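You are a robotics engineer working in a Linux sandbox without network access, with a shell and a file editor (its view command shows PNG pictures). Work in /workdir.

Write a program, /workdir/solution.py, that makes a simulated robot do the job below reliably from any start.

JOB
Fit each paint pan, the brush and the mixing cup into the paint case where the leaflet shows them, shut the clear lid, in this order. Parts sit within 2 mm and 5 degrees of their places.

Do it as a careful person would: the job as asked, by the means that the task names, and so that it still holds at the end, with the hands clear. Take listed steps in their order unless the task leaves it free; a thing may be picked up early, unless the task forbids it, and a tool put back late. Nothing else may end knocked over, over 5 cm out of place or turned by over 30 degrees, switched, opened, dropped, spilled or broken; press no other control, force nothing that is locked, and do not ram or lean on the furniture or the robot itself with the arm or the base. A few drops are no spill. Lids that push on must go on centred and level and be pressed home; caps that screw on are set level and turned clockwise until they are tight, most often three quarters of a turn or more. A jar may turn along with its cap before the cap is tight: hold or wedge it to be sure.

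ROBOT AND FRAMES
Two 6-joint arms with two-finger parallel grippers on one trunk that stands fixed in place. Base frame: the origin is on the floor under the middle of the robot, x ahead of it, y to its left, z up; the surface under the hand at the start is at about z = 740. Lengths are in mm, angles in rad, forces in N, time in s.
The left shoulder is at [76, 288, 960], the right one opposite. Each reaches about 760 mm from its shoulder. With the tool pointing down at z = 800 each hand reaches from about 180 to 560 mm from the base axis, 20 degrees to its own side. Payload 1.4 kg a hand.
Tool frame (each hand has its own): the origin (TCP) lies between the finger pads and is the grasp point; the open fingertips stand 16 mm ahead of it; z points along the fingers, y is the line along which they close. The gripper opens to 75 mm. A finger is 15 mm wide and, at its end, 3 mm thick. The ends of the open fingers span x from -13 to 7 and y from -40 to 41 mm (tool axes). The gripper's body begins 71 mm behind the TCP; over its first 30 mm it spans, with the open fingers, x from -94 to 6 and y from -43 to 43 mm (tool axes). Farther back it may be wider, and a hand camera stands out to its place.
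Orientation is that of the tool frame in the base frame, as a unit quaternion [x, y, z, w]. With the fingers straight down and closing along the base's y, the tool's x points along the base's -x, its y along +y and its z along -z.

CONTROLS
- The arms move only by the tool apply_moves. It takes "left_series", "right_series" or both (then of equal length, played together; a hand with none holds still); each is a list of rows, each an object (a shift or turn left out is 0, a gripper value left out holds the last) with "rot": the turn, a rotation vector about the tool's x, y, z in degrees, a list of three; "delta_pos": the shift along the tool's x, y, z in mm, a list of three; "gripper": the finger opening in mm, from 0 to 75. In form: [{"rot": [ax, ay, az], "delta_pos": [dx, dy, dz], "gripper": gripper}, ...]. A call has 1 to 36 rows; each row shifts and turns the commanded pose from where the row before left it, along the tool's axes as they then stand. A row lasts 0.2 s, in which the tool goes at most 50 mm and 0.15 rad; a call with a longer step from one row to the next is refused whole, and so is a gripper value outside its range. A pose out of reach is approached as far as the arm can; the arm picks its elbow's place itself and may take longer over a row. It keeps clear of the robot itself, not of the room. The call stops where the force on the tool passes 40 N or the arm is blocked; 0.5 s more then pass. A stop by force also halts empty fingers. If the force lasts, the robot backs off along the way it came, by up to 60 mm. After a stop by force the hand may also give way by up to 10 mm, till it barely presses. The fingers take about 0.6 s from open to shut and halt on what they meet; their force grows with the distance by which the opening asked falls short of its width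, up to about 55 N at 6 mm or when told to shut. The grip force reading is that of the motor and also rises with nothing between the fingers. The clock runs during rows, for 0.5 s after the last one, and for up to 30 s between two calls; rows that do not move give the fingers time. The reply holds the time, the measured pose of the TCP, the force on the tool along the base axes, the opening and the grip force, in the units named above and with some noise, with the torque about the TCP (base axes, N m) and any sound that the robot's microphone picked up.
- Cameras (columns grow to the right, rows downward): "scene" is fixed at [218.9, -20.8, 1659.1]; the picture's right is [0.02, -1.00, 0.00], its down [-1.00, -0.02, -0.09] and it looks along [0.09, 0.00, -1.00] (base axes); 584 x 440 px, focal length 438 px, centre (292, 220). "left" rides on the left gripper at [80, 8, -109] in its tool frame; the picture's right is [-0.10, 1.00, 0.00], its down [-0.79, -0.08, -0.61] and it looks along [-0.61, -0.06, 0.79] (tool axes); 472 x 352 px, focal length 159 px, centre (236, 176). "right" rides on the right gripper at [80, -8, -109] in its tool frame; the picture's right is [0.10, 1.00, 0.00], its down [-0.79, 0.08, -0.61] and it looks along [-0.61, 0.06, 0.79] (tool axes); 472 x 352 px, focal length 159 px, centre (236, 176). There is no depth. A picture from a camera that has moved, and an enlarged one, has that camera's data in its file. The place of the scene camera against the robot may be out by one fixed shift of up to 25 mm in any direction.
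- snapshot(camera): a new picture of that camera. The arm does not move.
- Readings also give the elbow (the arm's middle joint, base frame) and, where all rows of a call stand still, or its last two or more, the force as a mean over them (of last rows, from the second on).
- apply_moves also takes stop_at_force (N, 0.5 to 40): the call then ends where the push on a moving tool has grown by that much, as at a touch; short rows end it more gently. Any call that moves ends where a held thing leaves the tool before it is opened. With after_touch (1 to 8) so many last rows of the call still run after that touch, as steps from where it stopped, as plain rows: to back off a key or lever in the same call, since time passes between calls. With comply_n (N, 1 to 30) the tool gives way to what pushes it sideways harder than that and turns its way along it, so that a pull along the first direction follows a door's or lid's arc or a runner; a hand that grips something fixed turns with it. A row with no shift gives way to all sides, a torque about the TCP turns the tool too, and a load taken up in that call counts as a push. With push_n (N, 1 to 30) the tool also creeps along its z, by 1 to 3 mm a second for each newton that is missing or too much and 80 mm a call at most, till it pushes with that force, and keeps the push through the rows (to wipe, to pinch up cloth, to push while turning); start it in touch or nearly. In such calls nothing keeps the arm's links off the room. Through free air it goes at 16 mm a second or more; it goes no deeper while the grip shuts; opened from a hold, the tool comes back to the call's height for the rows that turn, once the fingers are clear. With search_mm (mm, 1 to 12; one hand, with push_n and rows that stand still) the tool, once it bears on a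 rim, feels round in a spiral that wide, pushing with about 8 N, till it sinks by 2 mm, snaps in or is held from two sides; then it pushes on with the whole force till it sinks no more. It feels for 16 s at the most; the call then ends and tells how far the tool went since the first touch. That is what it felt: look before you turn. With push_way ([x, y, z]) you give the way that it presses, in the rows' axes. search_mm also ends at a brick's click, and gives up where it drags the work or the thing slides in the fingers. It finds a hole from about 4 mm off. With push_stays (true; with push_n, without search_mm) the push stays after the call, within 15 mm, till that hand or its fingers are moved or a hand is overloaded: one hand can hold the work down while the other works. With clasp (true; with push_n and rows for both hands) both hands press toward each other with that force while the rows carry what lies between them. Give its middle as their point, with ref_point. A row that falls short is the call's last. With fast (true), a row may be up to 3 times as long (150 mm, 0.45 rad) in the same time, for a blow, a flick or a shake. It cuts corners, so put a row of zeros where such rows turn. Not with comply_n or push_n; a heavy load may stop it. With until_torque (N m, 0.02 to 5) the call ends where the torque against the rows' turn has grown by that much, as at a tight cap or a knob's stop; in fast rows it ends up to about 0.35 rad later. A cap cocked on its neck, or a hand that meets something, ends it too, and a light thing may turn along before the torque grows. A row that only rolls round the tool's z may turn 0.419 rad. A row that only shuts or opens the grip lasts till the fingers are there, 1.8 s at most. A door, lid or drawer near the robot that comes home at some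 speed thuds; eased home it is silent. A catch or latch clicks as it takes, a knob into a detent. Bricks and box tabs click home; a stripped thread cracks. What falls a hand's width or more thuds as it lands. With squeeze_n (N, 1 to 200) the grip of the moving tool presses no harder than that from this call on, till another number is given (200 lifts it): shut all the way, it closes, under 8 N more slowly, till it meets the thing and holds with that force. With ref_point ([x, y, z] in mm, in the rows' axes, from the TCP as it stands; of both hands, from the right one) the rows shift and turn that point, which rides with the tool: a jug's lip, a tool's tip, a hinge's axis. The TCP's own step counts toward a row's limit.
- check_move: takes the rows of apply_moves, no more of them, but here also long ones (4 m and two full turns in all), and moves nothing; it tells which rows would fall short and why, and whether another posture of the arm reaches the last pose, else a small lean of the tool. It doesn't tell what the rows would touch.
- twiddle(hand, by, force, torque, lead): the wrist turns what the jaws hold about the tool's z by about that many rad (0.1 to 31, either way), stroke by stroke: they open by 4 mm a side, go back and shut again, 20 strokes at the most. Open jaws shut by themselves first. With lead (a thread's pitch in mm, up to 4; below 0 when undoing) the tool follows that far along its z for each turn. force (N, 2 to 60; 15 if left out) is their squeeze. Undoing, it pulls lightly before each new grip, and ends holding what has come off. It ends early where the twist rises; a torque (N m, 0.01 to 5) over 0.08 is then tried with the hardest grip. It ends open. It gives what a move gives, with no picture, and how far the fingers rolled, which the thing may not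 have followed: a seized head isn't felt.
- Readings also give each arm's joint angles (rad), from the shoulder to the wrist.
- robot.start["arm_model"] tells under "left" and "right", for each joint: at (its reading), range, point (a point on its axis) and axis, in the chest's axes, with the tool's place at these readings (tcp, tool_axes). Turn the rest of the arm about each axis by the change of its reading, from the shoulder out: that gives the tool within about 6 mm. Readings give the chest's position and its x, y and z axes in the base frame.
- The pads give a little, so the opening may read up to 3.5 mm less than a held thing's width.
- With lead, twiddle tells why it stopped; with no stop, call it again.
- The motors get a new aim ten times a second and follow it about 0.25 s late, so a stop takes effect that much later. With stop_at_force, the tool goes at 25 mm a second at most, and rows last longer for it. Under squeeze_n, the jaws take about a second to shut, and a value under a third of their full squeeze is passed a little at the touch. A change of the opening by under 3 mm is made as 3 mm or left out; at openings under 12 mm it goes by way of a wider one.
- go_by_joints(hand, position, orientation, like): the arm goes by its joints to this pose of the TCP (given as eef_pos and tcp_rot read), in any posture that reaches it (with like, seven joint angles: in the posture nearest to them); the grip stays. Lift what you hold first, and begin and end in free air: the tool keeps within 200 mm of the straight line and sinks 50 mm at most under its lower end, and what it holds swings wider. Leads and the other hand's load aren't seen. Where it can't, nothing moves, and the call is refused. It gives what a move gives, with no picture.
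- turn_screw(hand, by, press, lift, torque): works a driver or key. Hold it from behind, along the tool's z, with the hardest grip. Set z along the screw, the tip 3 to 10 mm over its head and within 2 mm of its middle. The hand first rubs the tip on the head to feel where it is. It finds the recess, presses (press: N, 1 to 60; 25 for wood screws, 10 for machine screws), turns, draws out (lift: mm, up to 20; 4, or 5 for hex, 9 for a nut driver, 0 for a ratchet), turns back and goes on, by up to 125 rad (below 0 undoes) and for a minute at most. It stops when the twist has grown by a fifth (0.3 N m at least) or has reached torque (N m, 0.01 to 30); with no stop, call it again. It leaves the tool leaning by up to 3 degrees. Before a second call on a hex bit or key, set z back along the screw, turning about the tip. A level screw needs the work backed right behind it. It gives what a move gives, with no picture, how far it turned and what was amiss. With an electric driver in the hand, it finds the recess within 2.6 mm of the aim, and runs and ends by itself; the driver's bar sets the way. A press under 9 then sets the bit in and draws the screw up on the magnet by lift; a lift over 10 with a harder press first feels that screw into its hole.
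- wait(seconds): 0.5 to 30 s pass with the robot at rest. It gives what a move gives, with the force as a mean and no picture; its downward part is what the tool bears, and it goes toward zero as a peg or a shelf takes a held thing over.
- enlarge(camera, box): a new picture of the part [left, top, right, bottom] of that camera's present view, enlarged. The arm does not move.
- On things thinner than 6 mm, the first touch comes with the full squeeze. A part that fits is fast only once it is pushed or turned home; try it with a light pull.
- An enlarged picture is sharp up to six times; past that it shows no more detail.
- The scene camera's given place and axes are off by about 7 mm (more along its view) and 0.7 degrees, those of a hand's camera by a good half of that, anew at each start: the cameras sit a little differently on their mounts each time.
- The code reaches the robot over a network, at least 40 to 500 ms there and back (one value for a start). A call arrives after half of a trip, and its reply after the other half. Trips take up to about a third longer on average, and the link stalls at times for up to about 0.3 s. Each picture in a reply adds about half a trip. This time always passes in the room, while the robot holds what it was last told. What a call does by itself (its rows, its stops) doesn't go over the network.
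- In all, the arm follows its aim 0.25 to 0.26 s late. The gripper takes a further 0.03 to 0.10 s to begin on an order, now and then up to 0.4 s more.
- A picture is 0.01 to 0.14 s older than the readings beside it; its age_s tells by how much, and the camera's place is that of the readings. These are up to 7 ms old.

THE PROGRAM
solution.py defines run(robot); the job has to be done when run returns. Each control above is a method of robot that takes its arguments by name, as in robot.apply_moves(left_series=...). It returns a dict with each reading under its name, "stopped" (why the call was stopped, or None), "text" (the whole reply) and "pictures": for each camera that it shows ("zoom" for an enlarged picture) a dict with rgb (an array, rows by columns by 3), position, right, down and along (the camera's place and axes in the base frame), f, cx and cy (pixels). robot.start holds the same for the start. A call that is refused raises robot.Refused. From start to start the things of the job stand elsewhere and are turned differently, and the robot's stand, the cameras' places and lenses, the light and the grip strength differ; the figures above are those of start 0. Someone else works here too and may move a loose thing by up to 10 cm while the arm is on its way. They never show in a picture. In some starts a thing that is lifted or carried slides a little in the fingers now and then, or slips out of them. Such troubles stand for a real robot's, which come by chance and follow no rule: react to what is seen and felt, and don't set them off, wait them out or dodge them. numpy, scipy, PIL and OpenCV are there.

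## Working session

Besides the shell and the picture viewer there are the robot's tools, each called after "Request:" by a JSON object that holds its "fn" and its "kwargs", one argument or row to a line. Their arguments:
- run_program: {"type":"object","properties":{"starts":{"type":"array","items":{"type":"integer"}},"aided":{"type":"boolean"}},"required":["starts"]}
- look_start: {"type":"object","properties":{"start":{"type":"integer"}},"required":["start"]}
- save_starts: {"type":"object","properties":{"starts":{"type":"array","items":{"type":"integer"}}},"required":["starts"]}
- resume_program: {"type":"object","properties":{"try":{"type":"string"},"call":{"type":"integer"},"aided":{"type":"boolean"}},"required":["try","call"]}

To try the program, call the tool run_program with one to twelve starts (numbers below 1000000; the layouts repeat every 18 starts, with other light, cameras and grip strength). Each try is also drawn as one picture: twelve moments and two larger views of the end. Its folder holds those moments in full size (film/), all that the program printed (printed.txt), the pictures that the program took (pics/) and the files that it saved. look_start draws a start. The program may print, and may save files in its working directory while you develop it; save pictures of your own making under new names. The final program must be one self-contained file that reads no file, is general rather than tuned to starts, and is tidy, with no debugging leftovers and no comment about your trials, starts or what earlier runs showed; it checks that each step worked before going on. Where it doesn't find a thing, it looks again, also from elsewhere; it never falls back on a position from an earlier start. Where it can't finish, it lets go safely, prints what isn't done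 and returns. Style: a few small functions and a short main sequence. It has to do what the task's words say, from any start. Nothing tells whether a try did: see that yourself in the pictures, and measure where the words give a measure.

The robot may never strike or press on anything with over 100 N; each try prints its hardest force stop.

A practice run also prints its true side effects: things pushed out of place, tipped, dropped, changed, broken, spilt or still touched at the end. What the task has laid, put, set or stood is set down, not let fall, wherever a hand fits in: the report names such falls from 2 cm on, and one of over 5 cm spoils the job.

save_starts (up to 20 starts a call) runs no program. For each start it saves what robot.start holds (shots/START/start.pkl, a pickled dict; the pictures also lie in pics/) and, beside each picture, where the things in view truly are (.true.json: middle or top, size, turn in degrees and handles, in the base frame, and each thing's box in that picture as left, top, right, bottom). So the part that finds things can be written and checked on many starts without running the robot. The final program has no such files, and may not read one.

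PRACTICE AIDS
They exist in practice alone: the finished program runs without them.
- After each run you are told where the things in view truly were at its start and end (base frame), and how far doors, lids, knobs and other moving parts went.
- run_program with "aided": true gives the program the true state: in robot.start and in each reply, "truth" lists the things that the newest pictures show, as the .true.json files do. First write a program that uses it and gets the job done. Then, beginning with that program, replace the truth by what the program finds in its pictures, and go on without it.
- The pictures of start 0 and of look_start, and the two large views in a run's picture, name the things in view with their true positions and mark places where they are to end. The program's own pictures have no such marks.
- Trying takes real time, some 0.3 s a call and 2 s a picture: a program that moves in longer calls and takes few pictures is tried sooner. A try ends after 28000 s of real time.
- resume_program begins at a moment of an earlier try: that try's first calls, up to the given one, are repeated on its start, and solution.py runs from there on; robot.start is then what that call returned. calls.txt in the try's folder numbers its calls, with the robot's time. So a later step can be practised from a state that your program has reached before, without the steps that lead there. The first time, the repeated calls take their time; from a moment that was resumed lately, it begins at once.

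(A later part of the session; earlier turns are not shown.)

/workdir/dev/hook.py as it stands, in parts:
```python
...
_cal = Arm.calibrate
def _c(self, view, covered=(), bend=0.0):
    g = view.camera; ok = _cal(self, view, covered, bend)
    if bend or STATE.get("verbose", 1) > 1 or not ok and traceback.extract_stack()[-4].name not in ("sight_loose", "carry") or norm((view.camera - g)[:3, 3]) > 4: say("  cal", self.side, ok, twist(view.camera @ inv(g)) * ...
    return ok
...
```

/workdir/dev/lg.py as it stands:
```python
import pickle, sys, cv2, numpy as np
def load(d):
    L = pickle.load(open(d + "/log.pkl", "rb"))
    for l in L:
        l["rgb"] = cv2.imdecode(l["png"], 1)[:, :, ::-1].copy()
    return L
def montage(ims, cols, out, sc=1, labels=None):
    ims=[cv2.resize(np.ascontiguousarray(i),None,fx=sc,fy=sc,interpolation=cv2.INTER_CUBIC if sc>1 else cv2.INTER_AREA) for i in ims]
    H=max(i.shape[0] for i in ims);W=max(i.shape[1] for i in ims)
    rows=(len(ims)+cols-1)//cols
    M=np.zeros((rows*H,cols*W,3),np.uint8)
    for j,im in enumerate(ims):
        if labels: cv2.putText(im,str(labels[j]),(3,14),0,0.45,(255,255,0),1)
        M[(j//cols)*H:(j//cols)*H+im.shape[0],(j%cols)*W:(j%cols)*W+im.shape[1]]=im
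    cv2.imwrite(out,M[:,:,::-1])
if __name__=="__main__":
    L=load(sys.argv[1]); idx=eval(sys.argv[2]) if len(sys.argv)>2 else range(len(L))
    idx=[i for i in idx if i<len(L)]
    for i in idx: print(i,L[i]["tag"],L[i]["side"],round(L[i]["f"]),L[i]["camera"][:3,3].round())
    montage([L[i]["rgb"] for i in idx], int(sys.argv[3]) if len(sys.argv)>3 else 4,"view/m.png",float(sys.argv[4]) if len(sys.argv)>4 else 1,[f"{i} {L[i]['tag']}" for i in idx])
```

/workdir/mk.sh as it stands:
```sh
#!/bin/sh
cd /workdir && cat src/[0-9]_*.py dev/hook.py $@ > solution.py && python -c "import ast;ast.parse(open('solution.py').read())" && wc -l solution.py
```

Request:
{"fn": "run_program", "kwargs": {
  "starts": [148,127,107,109,125,98],
  "aided": true
}}

```text
start 148: the program ran to its end; ended at 889 s after 384 calls; force stops 0; side effects: none; picture: runs/051_start148/film.png
truly, at the start (base frame, mm): red paint pan middle [415.0, -240.0, 747.0], turned -28.0 degrees; orange paint pan middle [346.0, 118.0, 747.0], turned -9.0 degrees; yellow paint pan middle [402.0, -176.0, 747.0], turned -44.0 degrees; green paint pan middle [382.0, 26.0, 747.0], turned 139.0 degrees; blue paint pan middle [309.0, 211.0, 747.0], turned 37.0 degrees; purple paint pan middle [477.0, -303.0, 747.0], turned 7.0 degrees; brown paint pan middle [465.0, 193.0, 747.0], turned 41.0 degrees; black paint pan middle [397.0, 361.0, 747.0], turned -126.0 degrees; paint brush middle [572.0, -205.0, 746.0], turned 84.0 degrees; mixing cup middle [272.0, -121.0, 748.0], turned 94.0 degrees; clear lid middle [551.0, 0.0, 787.0], turned to 130.0 degrees (shut 0.0, open 130.0); paint case middle [465.0, 0.0, 749.0], turned -90.0 degrees; leaflet middle [717.0, 42.0, 873.0],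 turned -93.0 degrees
truly, at the end (base frame, mm): red paint pan middle [484.0, 98.0, 756.0], turned 90.0 degrees; orange paint pan middle [484.0, 70.0, 756.0], turned -90.0 degrees; yellow paint pan middle [484.0, 42.0, 756.0], turned -90.0 degrees; green paint pan middle [485.0, 14.0, 756.0], turned 90.0 degrees; blue paint pan middle [485.0, -14.0, 756.0], turned 90.0 degrees; purple paint pan middle [484.0, -41.0, 756.0], turned 90.0 degrees; brown paint pan middle [484.0, -70.0, 756.0], turned -90.0 degrees; black paint pan middle [485.0, -98.0, 756.0], turned 90.0 degrees; paint brush middle [442.0, 28.0, 758.0], turned -90.0 degrees; mixing cup middle [441.0, -86.0, 757.0], turned 1.0 degrees; clear lid middle [464.0, 0.0, 765.0], turned to -0.0 degrees (shut 0.0, open 130.0)
truly, parts that move: clear lid turns from 0 (shut) to 130 (open) degrees: 130 at the start, -0 to 130 on the way, -0 at the end
Done: all parts are in their places and the lid is shut.

start 127: the program ran to its end; ended at 1215 s after 456 calls; force stops 0; side effects: none; picture: runs/051_start127/film.png
truly, at the start (base frame, mm): red paint pan middle [436.0, -264.0, 747.0], turned 178.0 degrees; orange paint pan middle [519.0, 155.0, 747.0], turned -94.0 degrees; yellow paint pan middle [213.0, -135.0, 747.0], turned 44.0 degrees; green paint pan middle [531.0, 86.0, 747.0], turned -81.0 degrees; blue paint pan middle [329.0, 19.0, 747.0], turned -52.0 degrees; purple paint pan middle [309.0, -270.0, 747.0], turned -70.0 degrees; brown paint pan middle [418.0, 214.0, 747.0], turned -103.0 degrees; black paint pan middle [254.0, 18.0, 747.0], turned 4.0 degrees; paint brush middle [430.0, -372.0, 746.0], turned 175.0 degrees; mixing cup middle [300.0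, -165.0, 748.0], turned -140.0 degrees; clear lid middle [501.0, -50.0, 787.0], turned to 130.0 degrees (shut 0.0, open 130.0); paint case middle [415.0, -50.0, 749.0], turned -90.0 degrees; leaflet middle [680.0, 42.0, 873.0], turned -91.0 degrees
truly, at the end (base frame, mm): red paint pan middle [435.0, 48.0, 756.0], turned 89.0 degrees; orange paint pan middle [435.0, 20.0, 756.0], turned -90.0 degrees; yellow paint pan middle [434.0, -8.0, 756.0], turned 90.0 degrees; green paint pan middle [435.0, -37.0, 756.0], turned 90.0 degrees; blue paint pan middle [435.0, -65.0, 756.0], turned -90.0 degrees; purple paint pan middle [434.0, -92.0, 756.0], turned 90.0 degrees; brown paint pan middle [435.0, -120.0, 756.0], turned -90.0 degrees; black paint pan middle [434.0, -149.0, 756.0], turned 90.0 degrees; paint brush middle [391.0, -22.0, 758.0], turned -90.0 degrees; mixing cup middle [391.0, -136.0, 757.0], turned -154.0 degrees; clear lid middle [414.0, -50.0, 765.0], turned to -0.0 degrees (shut 0.0, open 130.0); paint case middle [415.0, -50.0, 749.0], turned -90.0 degrees
truly, parts that move: clear lid turns from 0 (shut) to 130 (open) degrees: 130 at the start, -0 to 130 on the way, -0 at the end
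Done: all parts are in their places and the lid is shut.

start 107: the program ran to its end; ended at 1462 s after 588 calls; force stops 0; side effects: none; picture: runs/051_start107/film.png
truly, at the start (base frame, mm): red paint pan middle [633.0, -203.0, 747.0], turned 163.0 degrees; orange paint pan middle [415.0, 197.0, 747.0], turned -80.0 degrees; yellow paint pan middle [486.0, -123.0, 747.0], turned 175.0 degrees; green paint pan middle [602.0, 303.0, 747.0], turned 25.0 degrees; blue paint pan middle [429.0, 371.0, 747.0], turned 100.0 degrees; purple paint pan middle [389.0, 3.0, 747.0], turned -86.0 degrees; brown paint pan middle [518.0, 291.0, 747.0], turned 49.0 degrees; black paint pan middle [481.0, 165.0, 747.0], turned 45.0 degrees; paint brush middle [428.0, 283.0, 746.0], turned -35.0 degrees; mixing cup middle [718.0, -247.0, 748.0], turned 65.0 degrees; clear lid middle [651.0, 100.0, 787.0], turned to 130.0 degrees (shut 0.0, open 130.0); paint case middle [565.0, 100.0, 749.0], turned -90.0 degrees; leaflet middle [774.0, 185.0, 873.0], turned -94.0 degrees
truly, at the end (base frame, mm): red paint pan middle [585.0, 198.0, 756.0], turned -90.0 degrees; orange paint pan middle [585.0, 169.0, 756.0], turned 90.0 degrees; yellow paint pan middle [585.0, 141.0, 756.0], turned 90.0 degrees; green paint pan middle [585.0, 113.0, 756.0], turned -90.0 degrees; blue paint pan middle [585.0, 86.0, 756.0], turned -90.0 degrees; purple paint pan middle [585.0, 58.0, 756.0], turned -90.0 degrees; brown paint pan middle [585.0, 30.0, 756.0], turned -90.0 degrees; black paint pan middle [585.0, 2.0, 756.0], turned 90.0 degrees; paint brush middle [542.0, 128.0, 758.0], turned -90.0 degrees; mixing cup middle [542.0, 13.0, 757.0], turned 83.0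 degrees; clear lid middle [564.0, 99.0, 765.0], turned to -0.0 degrees (shut 0.0, open 130.0)
truly, parts that move: clear lid turns from 0 (shut) to 130 (open) degrees: 130 at the start, -0 to 130 on the way, -0 at the end
Trying again: the cup part would not go in.
Done: all parts are in their places and the lid is shut.

start 109: the program ran to its end; ended at 1110 s after 444 calls; force stops 0; side effects: none; picture: runs/051_start109/film.png
truly, at the start (base frame, mm): red paint pan middle [436.0, -264.0, 747.0], turned 178.0 degrees; orange paint pan middle [519.0, 155.0, 747.0], turned -94.0 degrees; yellow paint pan middle [213.0, -135.0, 747.0], turned 44.0 degrees; green paint pan middle [531.0, 86.0, 747.0], turned -81.0 degrees; blue paint pan middle [329.0, 19.0, 747.0], turned -52.0 degrees; purple paint pan middle [309.0, -270.0, 747.0], turned -70.0 degrees; brown paint pan middle [418.0, 214.0, 747.0], turned -103.0 degrees; black paint pan middle [254.0, 18.0, 747.0], turned 4.0 degrees; paint brush middle [430.0, -372.0, 746.0], turned 175.0 degrees; mixing cup middle [300.0, -165.0, 748.0], turned -140.0 degrees; clear lid middle [501.0, -50.0, 787.0], turned to 130.0 degrees (shut 0.0, open 130.0); paint case middle [415.0, -50.0, 749.0], turned -90.0 degrees; leaflet middle [680.0, 42.0, 873.0], turned -91.0 degrees
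truly, at the end (base frame, mm): red paint pan middle [434.0, 48.0, 756.0], turned 89.0 degrees; orange paint pan middle [435.0, 19.0, 756.0], turned -90.0 degrees; yellow paint pan middle [434.0, -8.0, 756.0], turned 90.0 degrees; green paint pan middle [434.0, -36.0, 756.0], turned 90.0 degrees; blue paint pan middle [434.0, -64.0, 756.0], turned -90.0 degrees; purple paint pan middle [435.0, -93.0, 756.0], turned 90.0 degrees; brown paint pan middle [435.0, -120.0, 756.0], turned -90.0 degrees; black paint pan middle [435.0, -148.0, 756.0], turned -90.0 degrees; paint brush middle [392.0, -23.0, 758.0], turned -90.0 degrees; mixing cup middle [391.0, -137.0, 757.0], turned -165.0 degrees; clear lid middle [414.0, -51.0, 765.0], turned to -0.0 degrees (shut 0.0, open 130.0); paint case middle [414.0, -51.0, 749.0], turned -90.0 degrees
truly, parts that move: clear lid turns from 0 (shut) to 130 (open) degrees: 130 at the start, -0 to 130 on the way, -0 at the end
Trying again: the case does not show where it stood.
Done: all parts are in their places and the lid is shut.

start 125: the program ran to its end; ended at 169 s after 50 calls; force stops 0; side effects: none; picture: runs/051_start125/film.png
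truly, at the start (base frame, mm): red paint pan middle [633.0, -203.0, 747.0], turned 163.0 degrees; orange paint pan middle [415.0, 197.0, 747.0], turned -80.0 degrees; yellow paint pan middle [486.0, -123.0, 747.0], turned 175.0 degrees; green paint pan middle [602.0, 303.0, 747.0], turned 25.0 degrees; blue paint pan middle [429.0, 371.0, 747.0], turned 100.0 degrees; purple paint pan middle [389.0, 3.0, 747.0], turned -86.0 degrees; brown paint pan middle [518.0, 291.0, 747.0], turned 49.0 degrees; black paint pan middle [481.0, 165.0, 747.0], turned 45.0 degrees; paint brush middle [428.0, 283.0, 746.0], turned -35.0 degrees; mixing cup middle [718.0, -247.0, 748.0], turned 65.0 degrees; clear lid middle [651.0, 100.0, 787.0], turned to 130.0 degrees (shut 0.0, open 130.0)
truly, at the end (base frame, mm): red paint pan middle [633.0, -203.0, 747.0], turned 163.0 degrees; orange paint pan middle [415.0, 197.0, 747.0], turned -80.0 degrees; yellow paint pan middle [486.0, -123.0, 747.0], turned 175.0 degrees; green paint pan middle [602.0, 303.0, 747.0], turned 25.0 degrees; purple paint pan middle [389.0, 3.0, 747.0], turned -86.0 degrees; brown paint pan middle [518.0, 291.0, 747.0], turned 49.0 degrees; black paint pan middle [481.0, 165.0, 747.0], turned 45.0 degrees; paint brush middle [428.0, 283.0, 746.0], turned -35.0 degrees; mixing cup middle [718.0, -247.0, 748.0], turned 65.0 degrees; clear lid middle [651.0, 100.0, 787.0], turned to 130.0 degrees (shut 0.0, open 130.0)
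truly, parts that move: clear lid turns from 0 (shut) to 130 (open) degrees: 130 at the start, 130 to 130 on the way, 130 at the end
Gave up: the leaflet could not be read. Not done: red, orange, yellow, green, blue, purple, brown, black, brush, cup, lid.

start 98: the program ran to its end; ended at 1181 s after 501 calls; force stops 0; side effects: none; picture: runs/051_start98/film.png
truly, at the start (base frame, mm): red paint pan middle [471.0, -209.0, 747.0], turned -151.0 degrees; orange paint pan middle [340.0, 222.0, 747.0], turned -85.0 degrees; yellow paint pan middle [367.0, -271.0, 747.0], turned -174.0 degrees; green paint pan middle [225.0, 319.0, 747.0], turned -36.0 degrees; blue paint pan middle [348.0, 454.0, 747.0], turned -120.0 degrees; purple paint pan middle [224.0, 64.0, 747.0], turned 0.0 degrees; brown paint pan middle [210.0, 220.0, 747.0], turned -40.0 degrees; black paint pan middle [326.0, 363.0, 747.0], turned -90.0 degrees; paint brush middle [440.0, 293.0, 746.0], turned -60.0 degrees; mixing cup middle [289.0, -169.0, 748.0], turned 97.0 degrees; clear lid middle [501.0, 50.0, 787.0], turned to 130.0 degrees (shut 0.0, open 130.0); paint case middle [415.0, 50.0, 749.0], turned -90.0 degrees; leaflet middle [646.0, 99.0, 873.0], turned -91.0 degrees
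truly, at the end (base frame, mm): red paint pan middle [434.0, 148.0, 756.0], turned 90.0 degrees; orange paint pan middle [435.0, 120.0, 756.0], turned -90.0 degrees; yellow paint pan middle [435.0, 92.0, 756.0], turned 90.0 degrees; green paint pan middle [434.0, 64.0, 756.0], turned -90.0 degrees; blue paint pan middle [435.0, 36.0, 756.0], turned 90.0 degrees; purple paint pan middle [434.0, 8.0, 756.0], turned -90.0 degrees; brown paint pan middle [434.0, -20.0, 756.0], turned -90.0 degrees; black paint pan middle [434.0, -48.0, 756.0], turned 90.0 degrees; paint brush middle [391.0, 79.0, 758.0], turned -90.0 degrees; mixing cup middle [391.0, -36.0, 757.0], turned 19.0 degrees; clear lid middle [414.0, 50.0, 765.0], turned to -0.0 degrees (shut 0.0, open 130.0); paint case middle [414.0, 50.0, 749.0], turned -90.0 degrees
truly, parts that move: clear lid turns from 0 (shut) to 130 (open) degrees: 130 at the start, -0 to 130 on the way, -0 at the end
Trying again: the black part would not go in.
Done: all parts are in their places and the lid is shut.
```

```bash
cd /workdir; for f in runs/051*/log.txt; do echo == $f; awk '/slide_in want/{s=1;p=$0;next} s&&/cal .* False/{k=6;print p} {s=0} k>0{if(/MOVE/){k=0}else{print;k--}}' $f | cut -c1-190; done
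```

```text
== runs/051_start107/log.txt
[890s #109]        slide_in want [ 15.6 -94.3  -7.8] got [ 20.9 -95.1  -3.8] yaw -90.0 tilt [-1.8  1.3] F [-13.5, -2.8, 3.7]
[890s #110]   cal right False [-0. -0.  0.  0.  0.  0.]
[890s #111]   cal right True [-0.6   8.11 -0.75 -0.22  0.09 -0.25]
[890s #111]    sight_held black [ 20.  -87.7  -4.1] yaw -90.1 tilt [-1.1  2.1] | guess [ 19.9 -87.7  -4.1] sh 1.00 op 35.5 true [ 20. -98.  -7.] yaw 90.0 tilt 3.0
[895s #113]   cal right False [-0.  0.  0.  0.  0.  0.]
[895s #113]    sight_held black [  24.6 -102.8   15.2] yaw -90.9 tilt [-6.1 10.3] | guess [  24.5 -102.8   15.3] sh 1.00 op 35.5 true [  24. -108.   10.] yaw 89.0 tilt 12.0
[900s #113]        lower want [ 22.7 -99.6   1.2] got [ 24.4 -98.5   1.9] yaw -90.6 tilt [-6.6  9.6] F [4.5, 0.5, 3.8]
[930s #116]        slide_in want [ 15.1 -94.1  -8.1] got [ 19.1 -96.5  -5.4] yaw -89.7 tilt [-1.3  1.8] F [-14.1, -3.7, 3.8]
[930s #117]   cal right False [ 0. -0. -0.  0.  0.  0.]
[930s #118]   cal right True [ 1.11 10.36  0.86 -0.07 -0.45 -0.18]
[930s #118]    sight_held black [ 20.  -86.4  -4.1] yaw -89.8 tilt [-1.8  1.3] | guess [ 19.9 -86.6  -4.1] sh 1.00 op 35.5 true [ 20. -98.  -7.] yaw 90.0 tilt 2.0
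[935s #120]   cal right False [-0. -0.  0.  0.  0.  0.]
[935s #120]    sight_held black [  26.4 -101.8   18.8] yaw -90.9 tilt [-6.7  9.8] | guess [  26.4 -101.9   18.8] sh 1.00 op 35.5 true [  26. -107.   13.] yaw 89.0 tilt 12.0
[939s #120]        lower want [ 22.7 -99.6   0.5] got [ 24.2 -99.    2.3] yaw -90.6 tilt [-7.   9.7] F [0.1, -1.0, 4.9]
[949s #120]        slide_in want [ 15.  -94.   -7.9] got [ 20.4 -94.1  -4.8] yaw -89.7 tilt [-1.7  1.3] F [-12.4, -3.0, 3.9]
[949s #121]   cal right False [ 0.  0. -0.  0.  0.  0.]
[949s #122]   cal right False [ 0.  0. -0.  0.  0.  0.]
[949s #122]    sight_held black [ 20.4 -94.1  -4.8] yaw -89.7 tilt [-1.7  1.2] | guess [ 20.4 -94.1  -4.8] sh 1.00 op 35.5 true [ 20. -98.  -7.] yaw 90.0 tilt 2.0
[956s #123]   cal right False [-0.  0. -0.  0.  0.  0.]
[956s #123]    in_seat black [ 21.4 -94.5  -4.8] yaw 90.2 tilt [0.5 1.3] | guess [ 20.  -98.   -6.5] sh 1.00 op 44.5 true [ 20. -98.  -7.] yaw 90.0 tilt 0.0
[964s #124]   cal right False [ 0.  0. -0.  0.  0.  0.]
[1135s #148]        slide_in want [-27.  -89.4 -10.9] got [-24.7 -86.3  -6.4] yaw 30.4 tilt [-2.3 -2.2] F [-11.2, -8.9, 2.0]
[1135s #149]   cal right False [0. 0. 0. 0. 0. 0.]
[1135s #150]   cal right True [-4.24 13.46  8.    1.12 -0.62  0.89]
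[1135s #150]    sight_held cup None | guess [-27.3 -73.4  -0.4] sh 0.56 op 31.0 true [-23. -86.  -6.] yaw 79.0 tilt 2.0
[1143s #152]    sight_held cup [-27.4 -74.9  19.1] yaw 31.7 tilt [-10.3 -10.7] | guess [-27.5 -75.2  19. ] sh 0.92 op 31.0 true [-29. -77.  13.] yaw 82.0 tilt 13.0
[1147s #152]        lower want [-21.5 -84.5   1.9] got [-19.7 -85.5   4.3] yaw 29.2 tilt [-10.7 -10.5] F [0.6, -0.8, 3.0]
[1159s #152]        slide_in want [-26.9 -89.4 -10.9] got [-24.6 -86.   -6.5] yaw 30.0 tilt [-2.3 -2.6] F [-11.4, -8.2, 2.2]
[1159s #153]   cal right False [-0.  0.  0.  0.  0.  0.]
[1159s #154]   cal right True [-2.31  9.03  6.33  0.85 -0.47  0.57]
[1159s #154]    sight_held cup [-25.  -77.8  -0.5] yaw 30.5 tilt [4.2 4.8] | guess [-25.9 -77.5  -1.6] sh 0.62 op 31.0 true [-23. -86.  -6.] yaw 79.0 tilt 2.0
[1163s #154]   route 2 [array([-43., -91.,  38.]), array([-34., -93.,  38.])] 0.4s
[1172s #156]    sight_held cup [-23.3 -78.9  20.8] yaw 28.6 tilt [-16.4 -18.1] | guess [-22.4 -79.3  22. ] sh 0.90 op 31.0 true [-26. -82.  11.] yaw 82.0 tilt 24.0
[1178s #156]        lower want [-21.5 -84.5   1.7] got [-20.5 -84.2   2. ] yaw 29.4 tilt [-10.5 -10.7] F [1.1, -0.6, 3.8]
[1190s #156]        slide_in want [-26.9 -89.3 -10.9] got [-24.9 -85.9  -6.2] yaw 30.1 tilt [-2.3 -2.7] F [-10.3, -7.5, 2.9]
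[1190s #157]   cal right False [ 0.  0. -0.  0.  0.  0.]
[1190s #158]   cal right True [-4.09 13.19  8.08  1.08 -0.64  0.9 ]
[1190s #158]    sight_held cup None | guess [-27.3 -73.2  -0.1] sh 0.60 op 31.0 true [-23. -86.  -6.] yaw 80.0 tilt 2.0
[1197s #160]    sight_held cup [-24.5 -76.3  20.1] yaw 31.0 tilt [-10.9 -10.7] | guess [-24.7 -76.5  20.3] sh 0.92 op 31.0 true [-26. -78.  14.] yaw 82.0 tilt 14.0
[1202s #160]        lower want [-21.5 -84.5   1.2] got [-20.4 -86.3   4. ] yaw 29.1 tilt [-10.9 -10.4] F [-1.7, -1.6, 4.3]
[1214s #160]        slide_in want [-26.9 -89.3 -10.8] got [-25.  -85.8  -6.4] yaw 30.0 tilt [-2.5 -2.9] F [-11.4, -7.6, 3.6]
[1214s #161]   cal right False [0. 0. 0. 0. 0. 0.]
[1214s #162]   cal right True [-0.29  4.42  4.21  0.5  -0.32  0.23]
[1214s #162]    sight_held cup [-22.1 -79.9  -4.4] yaw 30.2 tilt [-1.  -2.1] | guess [-24.8 -81.5  -3. ] sh 0.73 op 31.0 true [-23. -86.  -5.] yaw 81.0 tilt 0.0
[1222s #164]    sight_held cup [-27.8 -78.8  23.8] yaw 30.6 tilt [-11.4 -10.8] | guess [-25.6 -77.4  23.2] sh 0.94 op 31.0 true [-30. -81.  18.] yaw 83.0 tilt 14.0
[1227s #164]        lower want [-21.5 -84.5   2.8] got [-19.6 -86.3   3.4] yaw 29.3 tilt [-10.8 -10.5] F [-0.1, -0.5, 4.0]
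[1239s #164]        slide_in want [-27.6 -90.  -11.2] got [-24.1 -84.9  -6.2] yaw 29.9 tilt [-2.3 -3.1] F [-9.6, -7.6, 2.8]
[1239s #165]   cal right False [ 0.  0. -0.  0.  0.  0.]
[1239s #166]   cal right True [-3.78 12.97  8.14  1.09 -0.64  0.87]
[1239s #166]    sight_held cup None | guess [-26.4 -72.5   0.1] sh 0.59 op 31.0 true [-23. -86.  -5.] yaw 82.0 tilt 1.0
[1246s #168]    sight_held cup [-23.4 -77.9  21.4] yaw 30.4 tilt [-9.6 -9.8] | guess [-23.3 -78.   21.4] sh 0.94 op 31.0 true [-26. -80.  17.] yaw 83.0 tilt 11.0
[1251s #168]        lower want [-21.5 -84.5   2. ] got [-19.6 -86.    3.3] yaw 29.1 tilt [-10.6 -10.4] F [-1.8, -1.7, 3.5]
[1264s #168]        slide_in want [-27.6 -90.1 -11.2] got [-24.  -84.8  -6.1] yaw 29.9 tilt [-2.4 -2.9] F [-10.4, -6.3, 3.4]
[1264s #169]   cal right False [-0.  0. -0.  0.  0.  0.]
[1264s #170]   cal right True [-3.99 13.25  8.13  1.09 -0.63  0.93]
[1264s #170]    sight_held cup [-25.6 -72.3   0.8] yaw 30.8 tilt [2.4 3.3] | guess [-26.4 -72.    0.2] sh 0.64 op 31.0 true [-23. -86.  -5.] yaw 82.0 tilt 1.0
Trying again: the cup part would not go in.
[1333s #178]        slide_in want [-26.8 -89.3 -11.1] got [-24.2 -85.3  -5.3] yaw 30.3 tilt [-2.5 -2.5] F [-9.5, -6.9, 1.8]
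[1333s #179]   cal right False [ 0.  0. -0.  0.  0.  0.]
[1333s #180]   cal right False [ 0.  0. -0.  0.  0.  0.]
[1333s #180]    sight_held cup [-26.9 -86.8  -4.4] yaw 30.3 tilt [-3.5 -1.5] | guess [-24.2 -85.3  -5.3] sh 0.74 op 31.0 true [-24. -86.  -6.] yaw 84.0 tilt 2.0
[1340s #181]   cal right False [ 0.  0. -0.  0.  0.  0.]
[1340s #181]    in_seat cup [-23.  -85.6  -8.4] yaw -0.1 tilt [-3.6 -2. ] | guess [-23.  -86.   -6.5] sh 0.82 op 40.0 true [-23. -86.  -7.] yaw 83.0 tilt 0.0
[1356s #183]    in_seat cup [-23.  -86.   -6.4] yaw 0.0 tilt [ 0.6 -3. ] | guess [-23.  -86.   -6.5] sh 0.94 op 75.0 true [-23. -86.  -7.] yaw 83.0 tilt 0.0
== runs/051_start109/log.txt
[827s #102]        slide_in want [ 16.8 -94.4 -11. ] got [ 20.1 -98.8   0.2] yaw 90.8 tilt [-2.   3.4] F [6.9, 5.0, 0.8]
[827s #103]   cal right False [-0. -0.  0.  0.  0.  0.]
[827s #104]   cal right False [-0. -0.  0.  0.  0.  0.]
[827s #104]    sight_held black [ 20.  -98.8   0.2] yaw 90.9 tilt [-1.3  3.4] | guess [ 20.1 -98.8   0.2] sh 1.00 op 35.4 true [ 20. -99.  -1.] yaw 91.0 tilt 3.0
[848s #106]   cal right False [-0.  0.  0.  0.  0.  0.]
Trying again: the case does not show where it stood.
[896s #111]        slide_in want [ 17.4 -94.4  -7. ] got [ 19.7 -95.7  -4.9] yaw -89.9 tilt [-1.3  1.5] F [-5.0, -1.2, 4.8]
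[896s #112]   cal right False [0. 0. 0. 0. 0. 0.]
[896s #113]   cal right True [ 0.79 -1.87  0.38  0.    0.02 -0.21]
[896s #113]    sight_held black [ 20.  -97.9  -4.5] yaw -90.1 tilt [-1.2  2.6] | guess [ 20.1 -97.6  -4.5] sh 1.00 op 35.4 true [ 20. -98.  -7.] yaw -90.0 tilt 3.0
[903s #114]   cal right False [ 0.  0. -0.  0.  0.  0.]
[903s #114]    in_seat black [ 20.1 -98.5  -5.8] yaw 89.7 tilt [-0.1  0.1] | guess [ 20.  -98.   -6.5] sh 1.00 op 44.4 true [ 20. -98.  -7.] yaw -90.0 tilt 0.0
[1007s #128]        slide_in want [-25.1 -88.3  -8.4] got [-23.3 -86.7  -4. ] yaw -0.3 tilt [-2.3 -2.3] F [-6.3, -4.5, 3.8]
[1007s #129]   cal right False [-0.  0.  0.  0.  0.  0.]
[1007s #130]   cal right True [ 0.44  0.38  0.13  0.05 -0.06 -0.02]
[1007s #130]    sight_held cup [-24.2 -86.8  -2.5] yaw -0.4 tilt [-3.4 -0.2] | guess [-22.9 -86.3  -3.9] sh 0.79 op 31.3 true [-23. -86.  -5.] yaw -165.0 tilt 4.0
[1014s #131]    in_seat cup [-23.3 -86.3  -6.5] yaw 0.0 tilt [-3.2  0.3] | guess [-23.  -86.   -6.5] sh 0.91 op 40.3 true [-23. -86.  -7.] yaw -165.0 tilt 0.0
[1018s #133]   cal right False [-0. -0.  0.  0.  0.  0.]
[1018s #133]    in_seat red [19.9 98.4 -6.6] yaw 89.5 tilt [-0.3 -0. ] | guess [20.  98.  -6.5] sh 1.00 op 75.1 true [20. 98. -7.] yaw 89.0 tilt 0.0
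== runs/051_start125/log.txt
== runs/051_start127/log.txt
[973s #111]        slide_in want [ 16.4 -93.2 -10.8] got [ 20.4 -97.7  -5.2] yaw 90.3 tilt [-1.7  2.9] F [6.7, 4.3, -0.4]
[973s #112]   cal right False [-0. -0.  0.  0.  0.  0.]
[973s #113]   cal right False [-0. -0.  0.  0.  0.  0.]
[973s #113]    sight_held black [ 20.3 -97.7  -5.2] yaw 90.4 tilt [-1.5  3.3] | guess [ 20.4 -97.7  -5.2] sh 0.99 op 35.4 true [ 20. -98.  -7.] yaw 90.0 tilt 3.0
[981s #114]    in_seat black [ 19.9 -98.3  -6.2] yaw 90.2 tilt [-0.1  0.5] | guess [ 20.  -98.   -6.5] sh 1.00 op 44.4 true [ 20. -98.  -7.] yaw 90.0 tilt 0.0
[1102s #130]        slide_in want [-25.  -88.3  -8.3] got [-23.4 -86.2  -4.6] yaw -0.3 tilt [-2.8 -2.5] F [-7.0, -4.3, 2.8]
[1102s #131]   cal right False [-0. -0.  0.  0.  0.  0.]
[1102s #132]   cal right True [ 0.77  0.14  0.54  0.1  -0.09 -0.05]
[1102s #132]    sight_held cup [-24.1 -86.6  -2.5] yaw -0.4 tilt [-5.7  0.5] | guess [-22.7 -86.   -4.3] sh 0.81 op 31.2 true [-23. -86.  -5.] yaw -153.0 tilt 4.0
[1109s #133]    in_seat cup [-23.7 -85.9  -6. ] yaw -0.0 tilt [-3.  -0.3] | guess [-23.  -86.   -6.5] sh 0.88 op 40.2 true [-23. -85.  -7.] yaw -154.0 tilt 0.0
[1115s #135]   cal right False [ 0. -0.  0.  0.  0.  0.]
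[1115s #135]    in_seat red [20.1 98.3 -6.9] yaw 89.4 tilt [-0.3  0.3] | guess [20.  98.  -6.5] sh 1.00 op 75.0 true [20. 98. -7.] yaw 89.0 tilt 0.0
== runs/051_start148/log.txt
[600s #81]        slide_in want [ 17.8 -95.7  -9. ] got [ 26.9 -97.7  -1.2] yaw -89.7 tilt [-2.9  2.8] F [-9.8, 10.4, 0.5]
[600s #82]   cal left False [-0.  0.  0.  0.  0.  0.]
[600s #83]   cal left True [-5.98  0.17 -2.28  0.35  0.98 -0.17]
[600s #83]    sight_held black [ 20.4 -97.5  -4.7] yaw -89.7 tilt [-2.   2.3] | guess [ 20.6 -97.6  -4.6] sh 1.00 op 35.4 true [ 20. -98.  -6.] yaw 90.0 tilt 4.0
[606s #84]    in_seat black [ 20.7 -98.   -7. ] yaw 89.5 tilt [ 0.6 -0.6] | guess [ 20.  -98.   -6.5] sh 1.00 op 44.4 true [ 20. -98.  -7.] yaw 90.0 tilt 0.0
== runs/051_start98/log.txt
[767s #97]        slide_in want [ 17.6 -95.6  -8.9] got [ 19.4 -98.1  -5. ] yaw -90.0 tilt [-1.7  2.6] F [-9.9, 8.2, 1.9]
[767s #98]   cal left False [-0. -0. -0.  0.  0.  0.]
[767s #99]   cal left True [ 0.69 11.14  0.43  1.02  0.64 -0.12]
[767s #99]    sight_held black [ 20.  -87.5  -6.7] yaw -90.1 tilt [-0.9  1.2] | guess [ 20.  -87.5  -6.7] sh 1.00 op 35.3 true [ 20. -98.  -6.] yaw 90.0 tilt 4.0
[773s #101]   cal left False [-0.  0. -0.  0.  0.  0.]
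[773s #101]    sight_held black [  17.2 -104.3   15.4] yaw -90.7 tilt [-6.3  9.8] | guess [  17.2 -104.3   15.4] sh 1.00 op 35.3 true [  16. -104.   10.] yaw 89.0 tilt 12.0
[777s #101]        lower want [ 22.8 -99.6   1.2] got [ 25.  -98.4   2.6] yaw -90.2 tilt [-6.8  9.6] F [1.5, -0.1, 2.2]
[788s #101]        slide_in want [ 17.5 -95.4  -9. ] got [ 23.6 -97.9   0. ] yaw -90.0 tilt [-2.4  2.7] F [-8.5, 8.3, 2.2]
[788s #102]   cal left False [-0. -0. -0.  0.  0.  0.]
[788s #103]   cal left True [ 0.98 10.99  0.54  1.05  0.55 -0.21]
[788s #103]    sight_held black [ 24.3 -87.5  -1.6] yaw -90.2 tilt [-1.6  1.4] | guess [ 24.4 -87.5  -1.6] sh 1.00 op 35.3 true [ 24. -98.  -1.] yaw 90.0 tilt 4.0
[794s #105]   cal left False [ 0. -0. -0.  0.  0.  0.]
[794s #105]    sight_held black [  18.3 -103.5   17. ] yaw -90.8 tilt [-6.2  9.9] | guess [  18.2 -103.6   16.8] sh 1.00 op 35.3 true [  17. -103.   12.] yaw 89.0 tilt 12.0
[798s #105]        lower want [ 22.8 -99.6   0.5] got [ 24.7 -98.8   1.8] yaw -90.5 tilt [-7. 10.] F [1.2, 0.1, 3.2]
[808s #105]        slide_in want [ 17.4 -95.4  -9.1] got [ 23.8 -98.1   0.3] yaw -89.9 tilt [-2.1  2.6] F [-8.5, 9.0, 1.3]
[808s #106]   cal left False [-0.  0. -0.  0.  0.  0.]
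[808s #107]   cal left True [ 1.17 11.07  0.43  1.02  0.55 -0.17]
[808s #107]    sight_held black [ 24.7 -87.6  -1.3] yaw -90.1 tilt [-1.4  1.5] | guess [ 24.8 -87.6  -1.3] sh 1.00 op 35.3 true [ 25. -98.  -1.] yaw 90.0 tilt 4.0
[815s #109]   cal left False [-0. -0. -0.  0.  0.  0.]
[815s #109]    sight_held black [  20.3 -103.2   19.4] yaw -90.7 tilt [-6.5  9.9] | guess [  20.3 -103.2   19.4] sh 1.00 op 35.3 true [  19. -103.   14.] yaw 89.0 tilt 12.0
[819s #109]        lower want [ 22.8 -99.6   0.5] got [ 24.5 -99.1   1.4] yaw -90.3 tilt [-6.6 10. ] F [1.3, 0.4, 3.1]
[830s #109]        slide_in want [ 17.3 -95.3  -9.2] got [ 24.1 -98.2   0.5] yaw -89.9 tilt [-2.1  3. ] F [-8.5, 8.4, 3.0]
[830s #110]   cal left False [-0. -0. -0.  0.  0.  0.]
[830s #111]   cal left True [ 1.18 11.26  0.34  1.06  0.53 -0.17]
[830s #111]    sight_held black [ 25.  -87.6  -1.3] yaw -90.1 tilt [-1.4  1.8] | guess [ 25.1 -87.6  -1.3] sh 1.00 op 35.3 true [ 25. -98.  -1.] yaw 90.0 tilt 4.0
[836s #113]   cal left False [-0. -0. -0.  0.  0.  0.]
[836s #113]    sight_held black [  21.3 -101.8   19.7] yaw -90.6 tilt [-6.7  9.7] | guess [  21.3 -101.9   19.7] sh 1.00 op 35.3 true [  20. -102.   15.] yaw 89.0 tilt 12.0
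[840s #113]        lower want [ 22.8 -99.6   0.5] got [ 23.7 -98.5   1.1] yaw -90.7 tilt [-6.9 10. ] F [0.3, 0.2, 3.8]
[851s #113]        slide_in want [ 17.3 -95.3  -9.3] got [ 22.1 -98.2   0.3] yaw -89.7 tilt [-2.   2.7] F [-9.0, 9.1, 2.7]
[851s #114]   cal left False [-0.  0. -0.  0.  0.  0.]
[851s #115]   cal left True [ 1.08 10.87  0.39  0.99  0.56 -0.18]
[851s #115]    sight_held black [ 23.  -87.8  -1.4] yaw -89.8 tilt [-1.4  1.4] | guess [ 23.  -87.9  -1.4] sh 1.00 op 35.3 true [ 23. -98.  -1.] yaw 90.0 tilt 4.0
[857s #117]   cal left False [-0.  0. -0.  0.  0.  0.]
[857s #117]    sight_held black [  19.8 -104.7   21.2] yaw -90.6 tilt [-6.5 10.2] | guess [  19.8 -104.7   21.2] sh 1.00 op 35.3 true [  19. -105.   16.] yaw 89.0 tilt 13.0
[862s #117]        lower want [ 22.8 -99.6   0.5] got [ 25.2 -99.    1.4] yaw -90.5 tilt [-6.8 10.1] F [0.8, -0.2, 3.3]
[872s #117]        slide_in want [ 17.3 -95.2  -9.3] got [ 24.4 -97.8   0.3] yaw -90.0 tilt [-2.2  2.7] F [-8.5, 8.1, 2.2]
[872s #118]   cal left False [-0.  0. -0.  0.  0.  0.]
[872s #119]   cal left False [-0.  0. -0.  0.  0.  0.]
[872s #119]    sight_held black [ 24.3 -97.8   0.3] yaw -90.1 tilt [-2.   2.4] | guess [ 24.4 -97.8   0.3] sh 1.00 op 35.3 true [ 26. -98.  -1.] yaw 90.0 tilt 4.0
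[878s #119]   route 2 [array([-27., 130.,  57.]), array([-91., 313.,  45.])] 0.4s
[893s #120]   cal left False [ 0. -0. -0.  0.  0.  0.]
Trying again: the black part would not go in.
```

```bash
cd /workdir && cp src_new1/*.py src/ && cp final_new1.py solution.py && python - <<'E'
p='dev/hook.py'; s=open(p).read()
s=s.replace('def _c(self, view, covered=(), bend=0.0):\n    g = view.camera; ok = _cal(self, view, covered, bend)\n    if bend or ','def _c(self, view, covered=()):\n    g = view.camera; ok = _cal(self, view, covered)\n    if ')
open(p,'w').write(s)
E
cat runs/051_start125/log.txt; grep -h leaflet runs/047_start125/log.txt; python dev/lg.py runs/051_start125 "range(10,30)" 4 1
```

```text
[18s #3]   fingers left True [-0.38 -1.89  5.8 ]
[18s #3]   cal left True [-0.19 -4.5  -0.04  2.18  0.93 -2.33]
[59s #8]   fingers right True [-0.47  0.55  3.05]
[59s #8]   cal right True [  1.77 -30.13 -19.39  -2.88   2.21  -0.53]
[65s #9]   cal right True [-7.41  2.03  2.97 -0.22  1.03  0.29]
[90s #12] leaflet [112.3  92.2 -17.3] yaw -4.3 tilt [-0.3  0.3] None
[106s #14] leaflet [111.9  93.1 -15.9] yaw -4.3 tilt [-0.3  0. ] None
[113s #16] leaflet [111.   93.4 -16. ] yaw -4.1 tilt [-0.3 -0. ] None
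[138s #18] leaflet [111.4  92.8 -17.2] yaw -4.2 tilt [-0.5  0.1] None
[146s #20] leaflet [111.3  93.2 -16.7] yaw -4.1 tilt [-0.4  0.2] None
[154s #22] leaflet [111.8  92.7 -17.4] yaw -4.2 tilt [-0.6  0.2] None
Gave up: the leaflet could not be read. Not done: red, orange, yellow, green, blue, purple, brown, black, brush, cup, lid.
[169s #22] end
[91s #12] leaflet [111.6  92.3 -16.7] yaw -4.2 tilt [-0.3  0.2] red orange yellow green blue purple brown black
10 study_leaflet/study_leaflet/look right 159 [-149.   55.  256.]
11 survey/study_leaflet/study_leaflet right 733 [-149.   55.  257.]
12 study_leaflet/study_leaflet/look right 159 [-132.  -87.  155.]
13 survey/study_leaflet/study_leaflet right 502 [-132.  -87.  155.]
14 study_leaflet/study_leaflet/look right 159 [ -56. -174.  193.]
15 survey/study_leaflet/study_leaflet right 487 [ -56. -174.  192.]
16 study_leaflet/study_leaflet/look left 159 [-25. -32. 282.]
17 survey/study_leaflet/study_leaflet left 523 [-25. -32. 282.]
18 study_leaflet/study_leaflet/look left 159 [ -62. -170.  223.]
19 survey/study_leaflet/study_leaflet left 548 [ -62. -170.  223.]
20 study_leaflet/study_leaflet/look left 159 [-43. -25. 247.]
21 survey/study_leaflet/study_leaflet left 478 [-42. -25. 247.]
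```

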